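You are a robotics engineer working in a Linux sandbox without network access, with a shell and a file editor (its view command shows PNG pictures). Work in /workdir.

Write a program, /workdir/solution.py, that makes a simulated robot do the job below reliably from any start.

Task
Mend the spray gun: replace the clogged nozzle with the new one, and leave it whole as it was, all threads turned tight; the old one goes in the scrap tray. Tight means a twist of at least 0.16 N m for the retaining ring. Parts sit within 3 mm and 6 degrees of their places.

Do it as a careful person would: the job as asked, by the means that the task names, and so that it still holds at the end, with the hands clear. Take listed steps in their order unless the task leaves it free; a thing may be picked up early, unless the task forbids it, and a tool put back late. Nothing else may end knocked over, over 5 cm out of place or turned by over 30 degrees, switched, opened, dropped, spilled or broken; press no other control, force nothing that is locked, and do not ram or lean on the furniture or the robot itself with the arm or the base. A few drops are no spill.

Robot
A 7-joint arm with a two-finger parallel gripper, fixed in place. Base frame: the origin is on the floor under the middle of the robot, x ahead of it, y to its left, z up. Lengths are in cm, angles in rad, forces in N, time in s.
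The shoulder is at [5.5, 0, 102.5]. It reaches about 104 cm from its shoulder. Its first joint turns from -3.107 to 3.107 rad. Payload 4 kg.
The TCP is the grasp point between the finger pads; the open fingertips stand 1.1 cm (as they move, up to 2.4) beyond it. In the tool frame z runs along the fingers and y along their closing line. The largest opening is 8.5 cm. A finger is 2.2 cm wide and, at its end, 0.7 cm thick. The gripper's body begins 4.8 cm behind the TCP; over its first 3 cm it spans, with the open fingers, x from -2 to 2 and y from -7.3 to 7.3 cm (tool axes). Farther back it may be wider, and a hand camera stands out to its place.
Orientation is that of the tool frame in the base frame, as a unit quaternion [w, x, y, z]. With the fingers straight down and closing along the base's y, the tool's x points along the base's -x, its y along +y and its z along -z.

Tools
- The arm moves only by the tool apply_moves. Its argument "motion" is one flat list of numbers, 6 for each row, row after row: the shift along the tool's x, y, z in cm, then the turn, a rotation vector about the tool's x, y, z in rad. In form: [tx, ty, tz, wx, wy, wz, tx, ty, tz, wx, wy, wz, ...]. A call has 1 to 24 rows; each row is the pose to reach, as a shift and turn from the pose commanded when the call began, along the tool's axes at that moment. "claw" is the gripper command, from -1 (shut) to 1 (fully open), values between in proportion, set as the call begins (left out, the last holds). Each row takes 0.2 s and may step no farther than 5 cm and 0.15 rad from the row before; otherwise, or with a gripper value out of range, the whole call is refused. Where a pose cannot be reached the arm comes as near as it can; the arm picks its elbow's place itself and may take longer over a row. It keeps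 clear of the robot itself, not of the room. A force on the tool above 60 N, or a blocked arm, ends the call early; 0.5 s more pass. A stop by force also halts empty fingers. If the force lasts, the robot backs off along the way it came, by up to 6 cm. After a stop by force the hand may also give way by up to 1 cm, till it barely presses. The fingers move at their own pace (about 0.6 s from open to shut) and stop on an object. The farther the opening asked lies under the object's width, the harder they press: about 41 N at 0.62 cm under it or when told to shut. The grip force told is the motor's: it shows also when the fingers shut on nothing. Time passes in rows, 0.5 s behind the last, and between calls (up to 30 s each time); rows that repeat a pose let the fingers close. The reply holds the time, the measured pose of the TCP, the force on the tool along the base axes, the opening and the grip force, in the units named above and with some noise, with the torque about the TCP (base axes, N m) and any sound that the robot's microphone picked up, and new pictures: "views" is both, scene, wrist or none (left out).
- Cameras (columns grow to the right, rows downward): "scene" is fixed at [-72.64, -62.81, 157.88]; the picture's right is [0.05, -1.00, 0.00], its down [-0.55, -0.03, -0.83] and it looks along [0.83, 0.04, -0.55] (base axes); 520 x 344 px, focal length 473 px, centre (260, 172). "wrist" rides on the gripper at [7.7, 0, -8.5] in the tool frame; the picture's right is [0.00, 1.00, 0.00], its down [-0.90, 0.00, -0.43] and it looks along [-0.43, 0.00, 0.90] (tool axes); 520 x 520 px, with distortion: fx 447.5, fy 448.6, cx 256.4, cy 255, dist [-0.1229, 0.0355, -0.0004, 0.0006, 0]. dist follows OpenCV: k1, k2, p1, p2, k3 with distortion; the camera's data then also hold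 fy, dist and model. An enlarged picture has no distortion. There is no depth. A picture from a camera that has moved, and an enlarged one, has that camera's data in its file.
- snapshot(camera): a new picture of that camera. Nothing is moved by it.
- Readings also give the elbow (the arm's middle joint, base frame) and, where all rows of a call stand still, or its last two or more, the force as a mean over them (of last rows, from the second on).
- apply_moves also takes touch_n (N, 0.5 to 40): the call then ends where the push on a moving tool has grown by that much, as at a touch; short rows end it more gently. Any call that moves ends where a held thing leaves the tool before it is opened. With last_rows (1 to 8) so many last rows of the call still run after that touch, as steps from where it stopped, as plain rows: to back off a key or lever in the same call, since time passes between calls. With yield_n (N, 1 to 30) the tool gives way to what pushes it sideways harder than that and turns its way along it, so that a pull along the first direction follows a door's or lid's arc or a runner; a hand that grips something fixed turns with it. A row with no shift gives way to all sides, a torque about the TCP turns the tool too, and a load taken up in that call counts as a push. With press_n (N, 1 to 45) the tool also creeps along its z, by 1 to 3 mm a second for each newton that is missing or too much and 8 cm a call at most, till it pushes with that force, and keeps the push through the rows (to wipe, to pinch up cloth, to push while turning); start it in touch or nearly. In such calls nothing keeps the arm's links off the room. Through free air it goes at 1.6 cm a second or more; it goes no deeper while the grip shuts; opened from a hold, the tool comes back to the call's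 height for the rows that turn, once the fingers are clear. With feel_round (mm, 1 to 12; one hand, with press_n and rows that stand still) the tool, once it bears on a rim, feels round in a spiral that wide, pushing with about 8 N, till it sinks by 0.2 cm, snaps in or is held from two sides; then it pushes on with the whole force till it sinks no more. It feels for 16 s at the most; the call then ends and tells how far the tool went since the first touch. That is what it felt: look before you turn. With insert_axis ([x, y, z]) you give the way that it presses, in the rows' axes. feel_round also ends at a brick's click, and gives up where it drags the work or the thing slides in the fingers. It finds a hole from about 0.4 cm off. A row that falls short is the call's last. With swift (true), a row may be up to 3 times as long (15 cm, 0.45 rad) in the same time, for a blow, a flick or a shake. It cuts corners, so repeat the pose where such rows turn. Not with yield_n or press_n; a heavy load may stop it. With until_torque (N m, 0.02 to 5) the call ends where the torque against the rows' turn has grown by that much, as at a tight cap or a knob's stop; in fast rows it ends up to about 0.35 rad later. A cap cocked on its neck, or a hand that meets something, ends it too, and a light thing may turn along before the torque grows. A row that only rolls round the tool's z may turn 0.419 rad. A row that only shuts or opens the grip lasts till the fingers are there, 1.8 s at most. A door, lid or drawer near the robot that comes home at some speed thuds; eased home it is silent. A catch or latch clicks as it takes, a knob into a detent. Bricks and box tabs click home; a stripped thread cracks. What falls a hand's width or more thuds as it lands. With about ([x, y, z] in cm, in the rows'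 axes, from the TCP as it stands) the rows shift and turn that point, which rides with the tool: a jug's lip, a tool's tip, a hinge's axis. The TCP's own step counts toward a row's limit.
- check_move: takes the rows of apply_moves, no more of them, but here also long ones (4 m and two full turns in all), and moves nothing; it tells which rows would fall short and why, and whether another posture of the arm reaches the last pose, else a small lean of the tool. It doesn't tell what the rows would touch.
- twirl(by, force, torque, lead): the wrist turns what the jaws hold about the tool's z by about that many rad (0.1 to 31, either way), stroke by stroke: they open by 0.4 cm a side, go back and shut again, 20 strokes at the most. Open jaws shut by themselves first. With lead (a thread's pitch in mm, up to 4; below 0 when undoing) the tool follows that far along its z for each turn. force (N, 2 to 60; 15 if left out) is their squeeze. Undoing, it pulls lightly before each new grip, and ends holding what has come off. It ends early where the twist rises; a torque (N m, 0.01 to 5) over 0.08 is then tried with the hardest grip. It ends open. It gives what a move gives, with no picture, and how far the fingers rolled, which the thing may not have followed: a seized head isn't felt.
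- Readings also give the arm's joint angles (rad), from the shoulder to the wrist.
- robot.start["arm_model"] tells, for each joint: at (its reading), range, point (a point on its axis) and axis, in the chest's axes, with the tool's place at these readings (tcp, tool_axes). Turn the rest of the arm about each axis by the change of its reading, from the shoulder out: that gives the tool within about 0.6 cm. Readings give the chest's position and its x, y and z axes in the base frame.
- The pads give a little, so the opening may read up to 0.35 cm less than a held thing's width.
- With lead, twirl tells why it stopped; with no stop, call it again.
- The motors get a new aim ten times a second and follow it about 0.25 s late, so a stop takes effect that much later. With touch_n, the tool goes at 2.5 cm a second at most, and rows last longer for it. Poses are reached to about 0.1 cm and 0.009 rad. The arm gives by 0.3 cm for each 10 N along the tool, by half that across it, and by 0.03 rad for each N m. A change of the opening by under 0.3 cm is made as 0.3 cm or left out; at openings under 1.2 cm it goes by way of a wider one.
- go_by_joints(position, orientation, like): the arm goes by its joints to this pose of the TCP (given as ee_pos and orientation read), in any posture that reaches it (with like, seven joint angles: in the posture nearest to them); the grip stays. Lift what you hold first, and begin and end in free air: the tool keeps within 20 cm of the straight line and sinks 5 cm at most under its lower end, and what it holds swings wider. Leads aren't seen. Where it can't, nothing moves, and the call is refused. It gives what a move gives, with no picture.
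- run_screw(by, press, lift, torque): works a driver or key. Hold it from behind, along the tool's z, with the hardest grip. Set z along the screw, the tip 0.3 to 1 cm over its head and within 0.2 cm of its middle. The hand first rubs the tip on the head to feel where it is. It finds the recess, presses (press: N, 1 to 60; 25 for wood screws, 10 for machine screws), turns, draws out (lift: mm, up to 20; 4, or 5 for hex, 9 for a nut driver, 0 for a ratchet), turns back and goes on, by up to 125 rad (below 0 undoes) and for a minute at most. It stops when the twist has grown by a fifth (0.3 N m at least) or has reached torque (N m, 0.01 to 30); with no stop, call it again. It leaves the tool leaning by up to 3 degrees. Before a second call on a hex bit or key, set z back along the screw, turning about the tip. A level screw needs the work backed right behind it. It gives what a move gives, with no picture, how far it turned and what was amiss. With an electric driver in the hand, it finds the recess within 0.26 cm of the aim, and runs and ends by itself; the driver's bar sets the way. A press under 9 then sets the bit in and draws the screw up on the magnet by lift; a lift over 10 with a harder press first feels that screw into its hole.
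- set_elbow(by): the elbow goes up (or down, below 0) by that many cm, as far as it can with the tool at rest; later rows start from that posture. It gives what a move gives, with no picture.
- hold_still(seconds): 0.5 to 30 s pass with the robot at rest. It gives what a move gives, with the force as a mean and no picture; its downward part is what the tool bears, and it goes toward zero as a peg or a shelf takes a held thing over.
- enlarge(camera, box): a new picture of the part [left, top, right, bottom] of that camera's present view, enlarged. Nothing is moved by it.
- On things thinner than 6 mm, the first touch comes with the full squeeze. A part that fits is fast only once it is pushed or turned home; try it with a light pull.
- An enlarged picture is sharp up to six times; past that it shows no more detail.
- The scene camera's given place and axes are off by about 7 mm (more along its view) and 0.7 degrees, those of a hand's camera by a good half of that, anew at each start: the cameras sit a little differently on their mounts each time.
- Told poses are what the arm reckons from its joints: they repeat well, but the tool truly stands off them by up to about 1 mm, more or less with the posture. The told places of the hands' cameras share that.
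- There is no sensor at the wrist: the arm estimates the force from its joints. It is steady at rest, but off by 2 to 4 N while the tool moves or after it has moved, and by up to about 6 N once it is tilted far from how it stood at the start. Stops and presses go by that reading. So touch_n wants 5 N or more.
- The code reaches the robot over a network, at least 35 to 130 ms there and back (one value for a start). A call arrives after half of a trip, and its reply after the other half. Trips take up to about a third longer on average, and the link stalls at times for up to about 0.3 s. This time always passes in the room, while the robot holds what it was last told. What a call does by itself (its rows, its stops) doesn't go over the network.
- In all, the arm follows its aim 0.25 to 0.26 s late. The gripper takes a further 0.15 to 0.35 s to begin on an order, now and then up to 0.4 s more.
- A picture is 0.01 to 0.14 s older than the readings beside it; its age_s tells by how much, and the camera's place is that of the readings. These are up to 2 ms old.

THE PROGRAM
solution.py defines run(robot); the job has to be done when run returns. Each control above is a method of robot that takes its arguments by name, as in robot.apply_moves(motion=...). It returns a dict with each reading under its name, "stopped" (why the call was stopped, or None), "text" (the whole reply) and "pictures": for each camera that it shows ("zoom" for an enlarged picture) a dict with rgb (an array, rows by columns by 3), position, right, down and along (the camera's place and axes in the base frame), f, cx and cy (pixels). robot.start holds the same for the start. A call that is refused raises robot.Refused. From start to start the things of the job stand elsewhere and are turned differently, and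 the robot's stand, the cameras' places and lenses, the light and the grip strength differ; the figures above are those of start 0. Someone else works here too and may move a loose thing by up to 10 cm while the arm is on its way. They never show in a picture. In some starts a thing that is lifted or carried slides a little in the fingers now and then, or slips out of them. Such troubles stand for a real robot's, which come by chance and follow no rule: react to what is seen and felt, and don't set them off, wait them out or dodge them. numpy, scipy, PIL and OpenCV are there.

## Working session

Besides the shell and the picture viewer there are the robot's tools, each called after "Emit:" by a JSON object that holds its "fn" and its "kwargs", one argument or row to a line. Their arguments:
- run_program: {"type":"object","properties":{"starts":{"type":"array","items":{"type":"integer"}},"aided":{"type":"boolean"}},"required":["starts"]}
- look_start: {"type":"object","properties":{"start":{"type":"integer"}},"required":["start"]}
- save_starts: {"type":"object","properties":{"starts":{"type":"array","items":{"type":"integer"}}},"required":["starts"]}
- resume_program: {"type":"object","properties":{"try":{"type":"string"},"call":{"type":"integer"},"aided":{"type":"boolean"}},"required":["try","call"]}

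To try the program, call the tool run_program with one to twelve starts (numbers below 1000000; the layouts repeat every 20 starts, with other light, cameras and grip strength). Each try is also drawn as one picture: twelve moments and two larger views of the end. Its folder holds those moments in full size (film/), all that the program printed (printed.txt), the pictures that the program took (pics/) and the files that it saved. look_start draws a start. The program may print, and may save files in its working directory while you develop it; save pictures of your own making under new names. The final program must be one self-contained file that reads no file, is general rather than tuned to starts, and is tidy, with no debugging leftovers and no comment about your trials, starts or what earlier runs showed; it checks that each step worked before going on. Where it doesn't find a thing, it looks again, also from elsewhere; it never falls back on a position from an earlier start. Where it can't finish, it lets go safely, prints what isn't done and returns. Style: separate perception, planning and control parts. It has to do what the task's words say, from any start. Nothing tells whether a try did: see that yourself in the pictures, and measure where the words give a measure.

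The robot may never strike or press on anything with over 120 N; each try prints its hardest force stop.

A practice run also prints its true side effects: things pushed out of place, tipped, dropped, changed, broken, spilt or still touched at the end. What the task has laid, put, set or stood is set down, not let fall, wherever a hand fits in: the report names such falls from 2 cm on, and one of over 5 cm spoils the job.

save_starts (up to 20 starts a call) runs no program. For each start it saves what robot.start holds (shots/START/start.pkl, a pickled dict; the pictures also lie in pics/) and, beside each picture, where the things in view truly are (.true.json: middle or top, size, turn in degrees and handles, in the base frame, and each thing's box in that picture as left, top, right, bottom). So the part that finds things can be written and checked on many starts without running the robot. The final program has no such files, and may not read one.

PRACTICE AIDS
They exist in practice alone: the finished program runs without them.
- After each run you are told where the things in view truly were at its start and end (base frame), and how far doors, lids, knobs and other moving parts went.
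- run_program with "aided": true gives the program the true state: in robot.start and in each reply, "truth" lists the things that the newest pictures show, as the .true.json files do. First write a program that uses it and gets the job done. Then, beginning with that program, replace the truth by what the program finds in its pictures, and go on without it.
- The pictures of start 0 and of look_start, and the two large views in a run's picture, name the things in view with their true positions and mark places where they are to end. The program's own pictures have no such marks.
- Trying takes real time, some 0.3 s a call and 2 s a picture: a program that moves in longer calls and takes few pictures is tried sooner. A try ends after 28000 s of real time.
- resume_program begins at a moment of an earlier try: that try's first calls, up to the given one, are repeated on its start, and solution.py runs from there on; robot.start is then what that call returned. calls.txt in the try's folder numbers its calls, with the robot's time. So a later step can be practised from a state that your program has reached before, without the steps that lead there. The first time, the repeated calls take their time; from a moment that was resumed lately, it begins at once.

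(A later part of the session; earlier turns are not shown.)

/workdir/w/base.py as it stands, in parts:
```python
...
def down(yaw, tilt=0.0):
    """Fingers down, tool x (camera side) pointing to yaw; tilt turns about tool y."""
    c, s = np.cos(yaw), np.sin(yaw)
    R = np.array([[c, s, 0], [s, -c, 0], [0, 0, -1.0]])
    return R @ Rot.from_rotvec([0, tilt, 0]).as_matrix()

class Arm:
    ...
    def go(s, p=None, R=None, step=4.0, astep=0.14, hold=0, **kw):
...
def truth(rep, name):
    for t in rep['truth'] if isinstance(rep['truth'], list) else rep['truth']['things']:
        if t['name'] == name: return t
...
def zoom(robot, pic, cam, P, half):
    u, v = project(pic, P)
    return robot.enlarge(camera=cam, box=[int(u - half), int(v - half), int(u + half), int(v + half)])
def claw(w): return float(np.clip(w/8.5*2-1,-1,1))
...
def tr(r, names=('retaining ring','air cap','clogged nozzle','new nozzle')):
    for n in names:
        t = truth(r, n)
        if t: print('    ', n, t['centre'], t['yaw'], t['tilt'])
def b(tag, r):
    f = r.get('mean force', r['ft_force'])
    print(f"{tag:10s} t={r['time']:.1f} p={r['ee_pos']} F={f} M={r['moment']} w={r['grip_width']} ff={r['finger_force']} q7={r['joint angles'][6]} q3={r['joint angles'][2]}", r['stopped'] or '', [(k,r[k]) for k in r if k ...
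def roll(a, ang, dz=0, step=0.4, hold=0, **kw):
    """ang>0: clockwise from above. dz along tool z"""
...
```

```bash
cd /workdir; cat runs/008_start1/printed.txt | cut -c1-200
```

```text
at noz     t=146.3 p=[18.31, -46.12, 77.71] F=[1.9, -0.4, -0.4] M=[0.06, 0.22, -0.04] w=2.99 ff=0.1 q7=-1.585 q3=-0.597  []
grip       t=147.9 p=[18.27, -46.1, 77.71] F=[1.6, -0.06, -0.6] M=[0.0, 0.18, -0.04] w=1.56 ff=17.9 q7=-1.585 q3=-0.597  []
lift       t=149.1 p=[18.29, -46.07, 88.05] F=[0.8, -1.3, -1.6] M=[0.24, 0.06, -0.02] w=1.56 ff=17.8 q7=-1.484 q3=-0.714  []
     retaining ring [10.6, -53.1, 74.8] -85.0 0
     air cap [22.5, -41.0, 75.8] -135.0 0
     clogged nozzle [10.6, -67.2, 76.1] -136.0 0
     new nozzle [18.3, -46.1, 86.1] -66.0 0
over       t=151.8 p=[23.28, -54.5, 86.71] F=[1.58, -0.31, -0.66] M=[0.1, 0.15, 0.06] w=1.56 ff=17.8 q7=-1.459 q3=-0.661  []
     retaining ring [10.6, -53.1, 74.8] -85.0 0
     air cap [22.5, -41.0, 75.8] -135.0 0
     clogged nozzle [10.6, -67.2, 76.1] -136.0 0
     new nozzle [23.3, -54.5, 84.7] -66.0 1
touch      t=156.2 p=[23.31, -54.48, 85.2] F=[0.5, 0.2, 1.5] M=[-0.07, 0.09, 0.1] w=1.56 ff=17.2 q7=-1.464 q3=-0.646 stopped in row 18: the force on the tool changed by as much as was asked; the comma
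     retaining ring [10.6, -53.1, 74.8] -85.0 0
     air cap [22.5, -41.0, 75.8] -135.0 0
     clogged nozzle [10.6, -67.2, 76.1] -136.0 0
     new nozzle [23.3, -54.5, 83.3] -66.0 0
open       t=157.4 p=[23.31, -54.48, 85.2] F=[0.48, 0.11, 1.22] M=[-0.08, 0.09, 0.1] w=3.48 ff=0.1 q7=-1.464 q3=-0.646  []
     retaining ring [10.6, -53.1, 74.8] -85.0 0
     air cap [22.5, -41.0, 75.8] -135.0 0
     clogged nozzle [10.6, -67.2, 76.1] -136.0 0
     new nozzle [23.3, -54.5, 83.2] -66.0 0
grip       t=163.9 p=[22.49, -41.08, 77.28] F=[1.67, -0.01, 1.09] M=[-0.01, 0.19, 0.11] w=2.49 ff=0.0 q7=-1.731 q3=-0.56  []
over       t=169.5 p=[23.32, -54.57, 87.2] F=[1.0, -0.3, 0.1] M=[0.02, 0.15, -0.06] w=2.49 ff=0.1 q7=-1.443 q3=-0.644  []
touch      t=174.1 p=[23.31, -54.51, 85.3] F=[1.4, -1.1, 1.5] M=[0.17, 0.16, -0.03] w=2.49 ff=0.1 q7=-1.452 q3=-0.627  []
     retaining ring [10.6, -53.1, 74.8] -85.0 0
     air cap [29.7, -42.1, 75.8] -139.0 0
     clogged nozzle [10.6, -67.2, 76.1] -136.0 0
     new nozzle [23.3, -54.5, 83.2] -66.0 0
open       t=175.3 p=[23.31, -54.51, 85.31] F=[1.43, -1.07, 1.5] M=[0.18, 0.16, -0.03] w=4.49 ff=0.0 q7=-1.452 q3=-0.627  []
     retaining ring [10.6, -53.1, 74.8] -85.0 0
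     air cap [29.7, -42.1, 75.8] -139.0 0
     clogged nozzle [10.6, -67.2, 76.1] -136.0 0
     new nozzle [23.3, -54.5, 83.2] -66.0 0
grip       t=182.8 p=[10.54, -53.19, 76.59] F=[0.56, -0.65, -1.14] M=[0.05, 0.06, 0.1] w=4.44 ff=18.7 q7=-1.34 q3=-0.583  []
over       t=192.1 p=[23.3, -54.57, 85.72] F=[1.8, -0.3, 1.5] M=[0.02, 0.06, 0.01] w=4.44 ff=18.8 q7=0.18 q3=-1.03  []
touch      t=195.7 p=[23.29, -54.55, 84.67] F=[-0.7, -0.2, 1.0] M=[0.05, -0.23, 0.1] w=4.44 ff=16.8 q7=0.173 q3=-1.016 stopped in row 15: the force on the tool changed by as much as was asked; the com
     retaining ring [23.3, -54.5, 82.9] 18.0 0
     air cap [29.7, -42.1, 75.8] -139.0 0
     clogged nozzle [10.6, -67.2, 76.1] -136.0 0
     new nozzle [23.3, -54.5, 83.2] -66.0 0
turn       t=200.7 p=[23.25, -54.53, 84.61] F=[-0.75, 2.87, 0.53] M=[-0.12, 0.1, 0.01] w=4.4 ff=18.3 q7=-2.578 q3=-0.297  []
     retaining ring [23.3, -54.5, 82.8] -162.0 0
     air cap [29.7, -42.1, 75.8] -139.0 0
open       t=201.9 p=[23.25, -54.52, 84.62] F=[0.61, 1.14, 0.36] M=[-0.16, 0.11, -0.02] w=5.63 ff=0.1 q7=-2.58 q3=-0.297  []
back       t=206.2 p=[23.29, -54.54, 84.66] F=[0.7, -0.6, -0.5] M=[-0.02, 0.03, 0.0] w=5.63 ff=0.0 q7=0.152 q3=-1.07  []
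grip       t=207.8 p=[23.31, -54.54, 84.67] F=[0.71, -0.55, -0.42] M=[0.0, 0.02, 0.01] w=4.4 ff=17.3 q7=0.152 q3=-1.07  []
turn       t=211.9 p=[23.23, -54.51, 84.61] F=[-3.25, 0.76, 0.54] M=[0.0, 0.06, -0.03] w=4.4 ff=17.4 q7=-2.641 q3=-0.4  []
     retaining ring [23.3, -54.5, 82.8] 16.0 0
     air cap [29.7, -42.1, 75.8] -139.0 0
open       t=213.2 p=[23.37, -54.56, 84.59] F=[-0.07, 0.71, -0.04] M=[-0.18, 0.2, -0.07] w=5.63 ff=0.0 q7=-2.634 q3=-0.401  []
back       t=216.6 p=[23.27, -54.55, 84.6] F=[0.1, 0.5, 0.3] M=[-0.13, -0.04, -0.06] w=5.63 ff=0.0 q7=0.086 q3=-1.22  []
grip       t=218.2 p=[23.3, -54.52, 84.57] F=[0.2, -0.16, 0.52] M=[-0.02, -0.07, -0.04] w=4.4 ff=17.4 q7=0.086 q3=-1.218  []
turn       t=224.4 p=[23.24, -54.54, 84.5] F=[-2.71, 1.66, 1.68] M=[-0.09, 0.03, 0.0] w=4.4 ff=17.3 q7=-2.751 q3=-0.604  []
     retaining ring [23.3, -54.5, 82.7] -164.0 0
     air cap [29.7, -42.1, 75.8] -139.0 0
open       t=225.7 p=[23.3, -54.55, 84.54] F=[0.42, 0.71, 1.17] M=[-0.11, 0.27, 0.03] w=5.61 ff=0.1 q7=-2.754 q3=-0.604  []
back       t=229.3 p=[23.34, -54.54, 84.47] F=[1.0, -1.1, 0.7] M=[0.17, 0.1, -0.01] w=5.61 ff=0.1 q7=0.079 q3=-1.239  []
grip       t=230.9 p=[23.31, -54.54, 84.57] F=[0.9, -1.54, 2.43] M=[0.34, 0.03, -0.02] w=4.36 ff=17.0 q7=0.08 q3=-1.241  []
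turn       t=236.3 p=[23.23, -54.51, 84.51] F=[-0.69, 1.31, 2.99] M=[0.16, 0.19, 0.07] w=4.36 ff=17.6 q7=-2.787 q3=-0.658  []
     retaining ring [23.3, -54.5, 82.6] 16.0 0
     air cap [29.7, -42.1, 75.8] -139.0 0
open       t=238.0 p=[23.23, -54.5, 84.49] F=[1.99, -0.05, -1.09] M=[-0.01, 0.18, 0.04] w=5.61 ff=0.0 q7=-2.789 q3=-0.658  []
back       t=241.5 p=[23.3, -54.58, 84.43] F=[0.2, -0.4, -0.4] M=[0.09, 0.05, -0.01] w=5.61 ff=0.1 q7=0.056 q3=-1.297  []
grip       t=242.9 p=[23.33, -54.53, 84.41] F=[0.87, -0.01, -0.12] M=[0.09, 0.12, 0.0] w=4.36 ff=17.7 q7=0.056 q3=-1.297  []
turn       t=247.5 p=[23.23, -54.5, 84.32] F=[-1.76, -0.2, 1.71] M=[0.29, 0.15, 0.06] w=4.36 ff=17.6 q7=-2.84 q3=-0.749  []
     retaining ring [23.3, -54.5, 82.5] -165.0 0
     air cap [29.7, -42.1, 75.8] -139.0 0
open       t=248.6 p=[23.32, -54.6, 84.4] F=[0.33, -0.43, 0.84] M=[0.09, 0.12, 0.01] w=5.61 ff=0.1 q7=-2.834 q3=-0.75  []
back       t=252.2 p=[23.34, -54.55, 84.35] F=[0.9, -0.4, 0.6] M=[0.07, 0.16, 0.0] w=5.61 ff=0.1 q7=0.052 q3=-1.321  []
grip       t=253.8 p=[23.34, -54.56, 84.35] F=[0.86, -0.3, 0.6] M=[0.03, 0.17, 0.0] w=4.36 ff=17.4 q7=0.051 q3=-1.319  []
turn       t=257.7 p=[23.2, -54.52, 84.27] F=[-0.5, -1.5, 0.0] M=[0.15, 0.11, -0.32] w=4.36 ff=18.2 q7=-2.684 q3=-0.806 stopped in row 16: the torque grew by the amount asked; the commanded pose is no
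     retaining ring [23.3, -54.5, 82.5] 25.0 0
     air cap [29.7, -42.1, 75.8] -139.0 0
still      t=259.1 p=[23.2, -54.52, 84.27] F=[0.19, -1.36, -0.03] M=[0.16, 0.11, -0.33] w=4.36 ff=17.8 q7=-2.681 q3=-0.808  []
```

```bash
cd /workdir; tail -3 runs/008_start1/calls.txt; cat w/base.py > solution.py; cat >> solution.py <<'EOF'
def run(robot):
    a = Arm(robot)
    r = a.go(claw=claw(5.6), hold=3); b('open', r)
    r = roll(a, -2.0, hold=3); b('back', r)
    r = a.go(hold=3, claw=-1); b('grip', r)
    for i in range(8):
        r = roll(a, -0.03, hold=3); b('undo', r)
    r = robot.snapshot(camera='wrist'); tr(r, ['retaining ring'])
    for i in range(24):
        r = roll(a, 0.04, hold=3, views='wrist' if i%4==3 else 'none'); b('turn', r)
        if i%4==3: tr(r, ['retaining ring'])
EOF
```

```text
129 253.8 s apply_moves
130 257.7 s apply_moves
131 259.1 s apply_moves
```

Emit:
{"fn": "resume_program", "kwargs": {
  "try": "008_start1",
  "call": 131,
  "aided": true
}}

```text
start 1: the program ran to its end; ended at 311 s after 36 calls; force stops 0; side effects: gn ring is still touched; picture: runs/009_start1/film.png
truly, at the start (base frame, cm): new nozzle middle [18.3, -46.1, 75.7], turned -67.0 degrees; air cap middle [23.3, -54.5, 84.4], turned -135.0 degrees; retaining ring middle [23.3, -54.5, 82.5], turned -135.0 degrees; scrap tray top [10.6, -67.2, 74.4], turned -135.0 degrees; masking cap middle [43.8, -24.1, 76.6], turned -135.0 degrees; masking cap middle [48.8, -24.1, 76.6], turned -135.0 degrees; masking cap middle [48.9, -19.0, 76.6], turned -135.0 degrees; medium masking plug middle [50.8, -29.8, 76.1], turned -135.0 degrees; medium masking plug middle [54.5, -26.1, 76.1], turned -135.0 degrees; large masking plug middle [56.2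, -31.5, 76.1], turned -135.0 degrees
truly, at the end (base frame, cm): new nozzle middle [23.3, -54.5, 83.2], turned -66.0 degrees; air cap middle [29.7, -42.1, 75.8], turned -139.0 degrees; retaining ring middle [23.3, -54.5, 82.5], turned 19.0 degrees; clogged nozzle middle [10.6, -67.2, 76.1], turned -136.0 degrees; scrap tray top [10.6, -67.2, 74.4], turned -135.0 degrees; leaflet middle [28.8, -73.6, 87.3], turned -138.0 degrees; scrap tray middle [10.6, -67.2, 75.5], turned -135.0 degrees; masking cap middle [43.8, -24.1, 76.6], turned -135.0 degrees; medium masking plug middle [50.8, -29.8, 76.1], turned -135.0 degrees; masking cap middle [48.8, -24.1, 76.6], turned -135.0 degrees; large masking plug middle [56.2, -31.5, 76.1], turned -135.0 degrees; medium masking plug middle [54.5, -26.1, 76.1], turned -135.0 degrees; masking cap middle [48.9, -19.0, 76.6], turned -135.0 degrees
 q3=-1.201  []
turn       t=287.0 p=[23.27, -54.52, 84.31] F=[2.46, 0.14, 0.51] M=[0.03, 0.18, 0.39] w=4.4 ff=34.5 q7=-0.874 q3=-1.192  []
turn       t=288.4 p=[23.27, -54.52, 84.31] F=[3.73, 0.66, -0.36] M=[-0.04, 0.13, 0.58] w=4.4 ff=34.8 q7=-0.915 q3=-1.204  []
     retaining ring [23.3, -54.5, 82.5] 19.0 0
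turn       t=290.0 p=[23.27, -54.48, 84.31] F=[2.79, 1.03, 0.56] M=[0.01, -0.19, 0.9] w=4.4 ff=35.8 q7=-0.946 q3=-1.197  []
turn       t=291.4 p=[23.27, -54.47, 84.3] F=[3.6, 0.62, -0.67] M=[0.1, 0.02, 0.86] w=4.44 ff=36.5 q7=-0.983 q3=-1.19  []
turn       t=292.8 p=[23.27, -54.5, 84.29] F=[5.2, 1.11, -1.07] M=[0.03, 0.1, 0.74] w=4.49 ff=36.6 q7=-1.018 q3=-1.18  []
turn       t=294.2 p=[23.27, -54.5, 84.29] F=[4.36, 1.22, 0.06] M=[-0.03, -0.1, 0.64] w=4.49 ff=37.0 q7=-1.058 q3=-1.169  []
     retaining ring [23.3, -54.5, 82.5] 19.0 0
turn       t=295.6 p=[23.27, -54.5, 84.28] F=[4.58, 0.77, -0.54] M=[0.09, 0.12, 0.63] w=4.51 ff=36.6 q7=-1.094 q3=-1.162  []
turn       t=297.0 p=[23.26, -54.55, 84.28] F=[4.58, 0.51, 0.45] M=[0.1, 0.24, 0.53] w=4.51 ff=36.9 q7=-1.134 q3=-1.152  []
turn       t=298.5 p=[23.27, -54.51, 84.28] F=[3.26, 1.45, 0.09] M=[0.03, 0.15, 0.45] w=4.51 ff=37.3 q7=-1.171 q3=-1.145  []
turn       t=299.9 p=[23.26, -54.55, 84.27] F=[2.92, -0.46, 0.76] M=[-0.17, -0.04, 0.29] w=4.49 ff=37.1 q7=-1.22 q3=-1.154  []
     retaining ring [23.3, -54.5, 82.5] 19.0 0
turn       t=301.3 p=[23.28, -54.47, 84.27] F=[2.62, 0.77, -0.19] M=[-0.09, -0.14, 0.18] w=4.49 ff=37.2 q7=-1.26 q3=-1.145  []
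turn       t=302.8 p=[23.28, -54.49, 84.27] F=[3.17, 0.44, 0.18] M=[-0.03, -0.04, 0.16] w=4.44 ff=36.5 q7=-1.295 q3=-1.134  []
turn       t=304.1 p=[23.28, -54.48, 84.27] F=[3.46, -0.96, 0.65] M=[0.09, -0.03, 0.05] w=4.4 ff=36.0 q7=-1.337 q3=-1.126  []
turn       t=305.6 p=[23.28, -54.49, 84.28] F=[3.9, -0.94, 0.23] M=[0.12, 0.11, 0.36] w=4.36 ff=34.5 q7=-1.367 q3=-1.119  []
     retaining ring [23.3, -54.5, 82.5] 19.0 0
turn       t=307.0 p=[23.28, -54.49, 84.27] F=[4.2, -1.24, 1.02] M=[0.17, 0.14, 0.6] w=4.36 ff=34.4 q7=-1.391 q3=-1.112  []
turn       t=308.4 p=[23.28, -54.5, 84.27] F=[3.37, -0.86, 0.62] M=[0.12, 0.07, 0.85] w=4.4 ff=34.8 q7=-1.421 q3=-1.103  []
turn       t=309.8 p=[23.26, -54.53, 84.27] F=[3.69, -1.03, 1.72] M=[0.18, 0.12, 0.79] w=4.44 ff=36.3 q7=-1.463 q3=-1.093  []
turn       t=311.2 p=[23.26, -54.54, 84.27] F=[2.73, -1.4, 0.79] M=[-0.14, -0.07, 0.71] w=4.49 ff=37.1 q7=-1.499 q3=-1.082  []
     retaining ring [23.3, -54.5, 82.5] 19.0 0
```

```bash
cd /workdir; cat runs/009_start1/printed.txt | sed 's/p=.*M=/M=/' | cut -c1-200
```

```text
open       t=260.9 M=[0.18, 0.04, -0.03] w=5.61 ff=0.1 q7=-2.672 q3=-0.81  []
back       t=264.0 M=[0.07, 0.25, 0.0] w=5.61 ff=0.0 q7=-0.86 q3=-1.211  []
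grip       t=265.8 M=[0.04, 0.27, -0.04] w=4.44 ff=37.1 q7=-0.859 q3=-1.211  []
undo       t=267.2 M=[-0.06, 0.23, -0.11] w=4.4 ff=35.9 q7=-0.833 q3=-1.213  []
undo       t=268.6 M=[0.0, 0.03, -0.32] w=4.4 ff=34.7 q7=-0.806 q3=-1.216  []
undo       t=270.0 M=[-0.15, 0.11, -0.29] w=4.4 ff=35.3 q7=-0.775 q3=-1.218  []
undo       t=271.4 M=[-0.14, -0.03, -0.26] w=4.4 ff=34.9 q7=-0.745 q3=-1.22  []
undo       t=272.8 M=[0.01, 0.08, -0.26] w=4.4 ff=35.0 q7=-0.714 q3=-1.223  []
undo       t=274.2 M=[0.08, -0.09, -0.25] w=4.4 ff=34.5 q7=-0.682 q3=-1.227  []
undo       t=275.6 M=[0.13, -0.08, -0.18] w=4.4 ff=34.8 q7=-0.653 q3=-1.229  []
undo       t=277.1 M=[0.01, -0.08, -0.15] w=4.4 ff=34.8 q7=-0.627 q3=-1.232  []
     retaining ring [23.3, -54.5, 82.5] 36.0 0
turn       t=278.6 M=[0.03, 0.05, 0.21] w=4.4 ff=34.7 q7=-0.654 q3=-1.225  []
turn       t=280.0 M=[0.09, 0.09, 0.24] w=4.4 ff=34.7 q7=-0.691 q3=-1.232  []
turn       t=281.4 M=[0.01, -0.1, 0.26] w=4.4 ff=34.9 q7=-0.731 q3=-1.223  []
turn       t=282.8 M=[0.06, -0.09, 0.29] w=4.4 ff=34.4 q7=-0.77 q3=-1.215  []
     retaining ring [23.3, -54.5, 82.5] 27.0 0
turn       t=284.2 M=[0.03, 0.15, 0.37] w=4.4 ff=35.1 q7=-0.799 q3=-1.21  []
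turn       t=285.6 M=[0.1, 0.08, 0.4] w=4.4 ff=35.1 q7=-0.836 q3=-1.201  []
turn       t=287.0 M=[0.03, 0.18, 0.39] w=4.4 ff=34.5 q7=-0.874 q3=-1.192  []
turn       t=288.4 M=[-0.04, 0.13, 0.58] w=4.4 ff=34.8 q7=-0.915 q3=-1.204  []
     retaining ring [23.3, -54.5, 82.5] 19.0 0
turn       t=290.0 M=[0.01, -0.19, 0.9] w=4.4 ff=35.8 q7=-0.946 q3=-1.197  []
turn       t=291.4 M=[0.1, 0.02, 0.86] w=4.44 ff=36.5 q7=-0.983 q3=-1.19  []
turn       t=292.8 M=[0.03, 0.1, 0.74] w=4.49 ff=36.6 q7=-1.018 q3=-1.18  []
turn       t=294.2 M=[-0.03, -0.1, 0.64] w=4.49 ff=37.0 q7=-1.058 q3=-1.169  []
     retaining ring [23.3, -54.5, 82.5] 19.0 0
turn       t=295.6 M=[0.09, 0.12, 0.63] w=4.51 ff=36.6 q7=-1.094 q3=-1.162  []
turn       t=297.0 M=[0.1, 0.24, 0.53] w=4.51 ff=36.9 q7=-1.134 q3=-1.152  []
turn       t=298.5 M=[0.03, 0.15, 0.45] w=4.51 ff=37.3 q7=-1.171 q3=-1.145  []
turn       t=299.9 M=[-0.17, -0.04, 0.29] w=4.49 ff=37.1 q7=-1.22 q3=-1.154  []
     retaining ring [23.3, -54.5, 82.5] 19.0 0
turn       t=301.3 M=[-0.09, -0.14, 0.18] w=4.49 ff=37.2 q7=-1.26 q3=-1.145  []
turn       t=302.8 M=[-0.03, -0.04, 0.16] w=4.44 ff=36.5 q7=-1.295 q3=-1.134  []
turn       t=304.1 M=[0.09, -0.03, 0.05] w=4.4 ff=36.0 q7=-1.337 q3=-1.126  []
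turn       t=305.6 M=[0.12, 0.11, 0.36] w=4.36 ff=34.5 q7=-1.367 q3=-1.119  []
     retaining ring [23.3, -54.5, 82.5] 19.0 0
turn       t=307.0 M=[0.17, 0.14, 0.6] w=4.36 ff=34.4 q7=-1.391 q3=-1.112  []
turn       t=308.4 M=[0.12, 0.07, 0.85] w=4.4 ff=34.8 q7=-1.421 q3=-1.103  []
turn       t=309.8 M=[0.18, 0.12, 0.79] w=4.44 ff=36.3 q7=-1.463 q3=-1.093  []
turn       t=311.2 M=[-0.14, -0.07, 0.71] w=4.49 ff=37.1 q7=-1.499 q3=-1.082  []
     retaining ring [23.3, -54.5, 82.5] 19.0 0
```

```bash
cd /workdir; python3 - <<'EOF'
import json,numpy as np
eu=np.array([1,1])/2**.5; ev=np.array([-1,1])/2**.5
for s in range(20):
    t={x['name']:x for x in json.load(open(f'shots/{s}/pics/000_scene.true.json'))['things']+json.load(open(f'shots/{s}/pics/000_wrist.true.json'))['things']}
    g=np.array(t['retaining ring']['centre'][:2]); n=np.array(t['new nozzle']['centre'][:2])
    print(s,g,'reach %.1f'%np.hypot(g[0]-6,g[1]),'noz uv',np.round([(n-g)@eu,(n-g)@ev],1),'reach %.1f'%np.hypot(n[0]-6,n[1]))
EOF
cat > w/log.py <<'EOF'

class Logged:
    def __init__(s, robot):
        s._r = robot; s.start = robot.start; s.Refused = robot.Refused; s.log = [('start', {}, robot.start)]; s.tag=''
    def __getattr__(s, name):
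        f = getattr(s._r, name)
        def g(**kw):
            r = f(**kw); s.log.append((name, dict(kw, tag=s.tag), r)); return r
        return g
    def dump(s):
        import pickle
        pickle.dump(s.log, open('log.pkl', 'wb'))
EOF
cat w/base.py w/log.py > solution.py; cat >> solution.py <<'EOF'
CAM=np.array([7.7,0,-8.5])
def goto(a, p, h, t, **kw):
    # heading interpolated in steps so that it goes the long way if needed
    h0,t0=a.h,a.t; p0=a.p.copy()
    n=int(np.ceil(max(abs(h-h0)/2.5,1e-3)))
    for i in range(1,n+1):
        f=i/n
        r=a.go(p0+(np.array(p)-p0)*f, down(h0+(h-h0)*f, t0+(t-t0)*f), **(kw if i==n else {}))
    a.h,a.t=h,t
    return r
def run(robot):
    robot=Logged(robot)
    a = Arm(robot); a.h=np.pi; a.t=0
    g = np.array(truth(robot.start, 'retaining ring')['centre']); g[2]=0
    n = np.array(truth(robot.start, 'new nozzle')['centre']); n[2]=0
    eu = np.array([1,1,0])/2**.5; ev = np.array([-1,1,0])/2**.5
    D=np.radians
    robot.tag='scenezoom'; zoom(robot, robot.start['pictures']['scene'], 'scene', g+[0,0,83], 30)
    for u in (14,0,-14):
        R=down(D(315),0.43); robot.tag='survey'
        r=goto(a, g+eu*u+ev*3+[0,0,113]-R@CAM, D(315),0.43, hold=1, views='wrist'); b('survey',r)
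    robot.tag='hand'; r=robot.snapshot(camera='scene'); zoom(robot, r['pictures']['scene'], 'scene', g+[0,0,78], 100)
    robot.tag='cal'
    for h,z in ((300,97),(400,91),(315,88.5),(225,91),(160,88.5)):
        r=goto(a, g+[0,0,z], D(h),0, hold=1, views='wrist'); b('cal',r)
        zoom(robot, r['pictures']['wrist'], 'wrist', g+[0,0,83], 100)
        if h in (315,225):
            robot.tag='hand'; r=robot.snapshot(camera='scene'); zoom(robot, r['pictures']['scene'], 'scene', g+[0,0,98], 80); robot.tag='cal'
    r=goto(a, g+[0,0,94], D(160),0)
    robot.tag='noz'
    t=-0.2 if np.hypot(n[0]-6,n[1])>68 else 0
    for h,z in ((160,90),(200,90)):
        r=goto(a, n+ev*1+[0,0,z], D(h),t, hold=1, views='wrist'); b('noz',r)
        zoom(robot, r['pictures']['wrist'], 'wrist', n+[0,0,75.7], 50)
    robot.dump()
EOF
```

```text
0 [ 30.4 -61.5] reach 66.2 noz uv [14.5  2.2] reach 59.7
1 [ 23.3 -54.5] reach 57.2 noz uv [2.4 9.5] reach 47.7
2 [ 23.3 -54.5] reach 57.2 noz uv [ 7.8 -7.8] reach 61.5
3 [ 30.4 -40.3] reach 47.1 noz uv [2.1 8.2] reach 38.6
4 [ 19.8 -50.9] reach 52.7 noz uv [ 6.9 -8.3] reach 57.4
5 [ 33.9 -50.9] reach 58.0 noz uv [16.1  6.4] reach 49.3
6 [ 33.9 -50.9] reach 58.0 noz uv [-11.1  10.8] reach 52.6
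7 [ 33.9 -43.8] reach 51.9 noz uv [21.9 -6.1] reach 57.8
8 [ 26.9 -50.9] reach 55.0 noz uv [-6.1  8.2] reach 50.6
9 [ 26.9 -50.9] reach 55.0 noz uv [ 0.9 10. ] reach 45.6
10 [ 23.3 -61.5] reach 63.9 noz uv [0.1 8.1] reach 56.9
11 [ 26.9 -43.8] reach 48.5 noz uv [ 5.7 -7.2] reach 54.0
12 [ 26.9 -50.9] reach 55.0 noz uv [8.1 8.1] reach 44.6
13 [ 26.9 -58. ] reach 61.7 noz uv [12.4 11.8] reach 46.1
14 [ 30.4 -47.4] reach 53.3 noz uv [12.4 11.2] reach 39.7
15 [ 26.9 -36.8] reach 42.3 noz uv [ 1.3 11.3] reach 31.1
16 [ 23.3 -40.3] reach 43.9 noz uv [  0.6 -10.2] reach 53.3
17 [ 30.4 -47.4] reach 53.3 noz uv [13.3 -1.7] reach 52.6
18 [ 16.3 -54.4] reach 55.4 noz uv [-6.4  6.5] reach 54.3
19 [ 23.3 -54.5] reach 57.2 noz uv [-14.7 -10.2] reach 73.5
```

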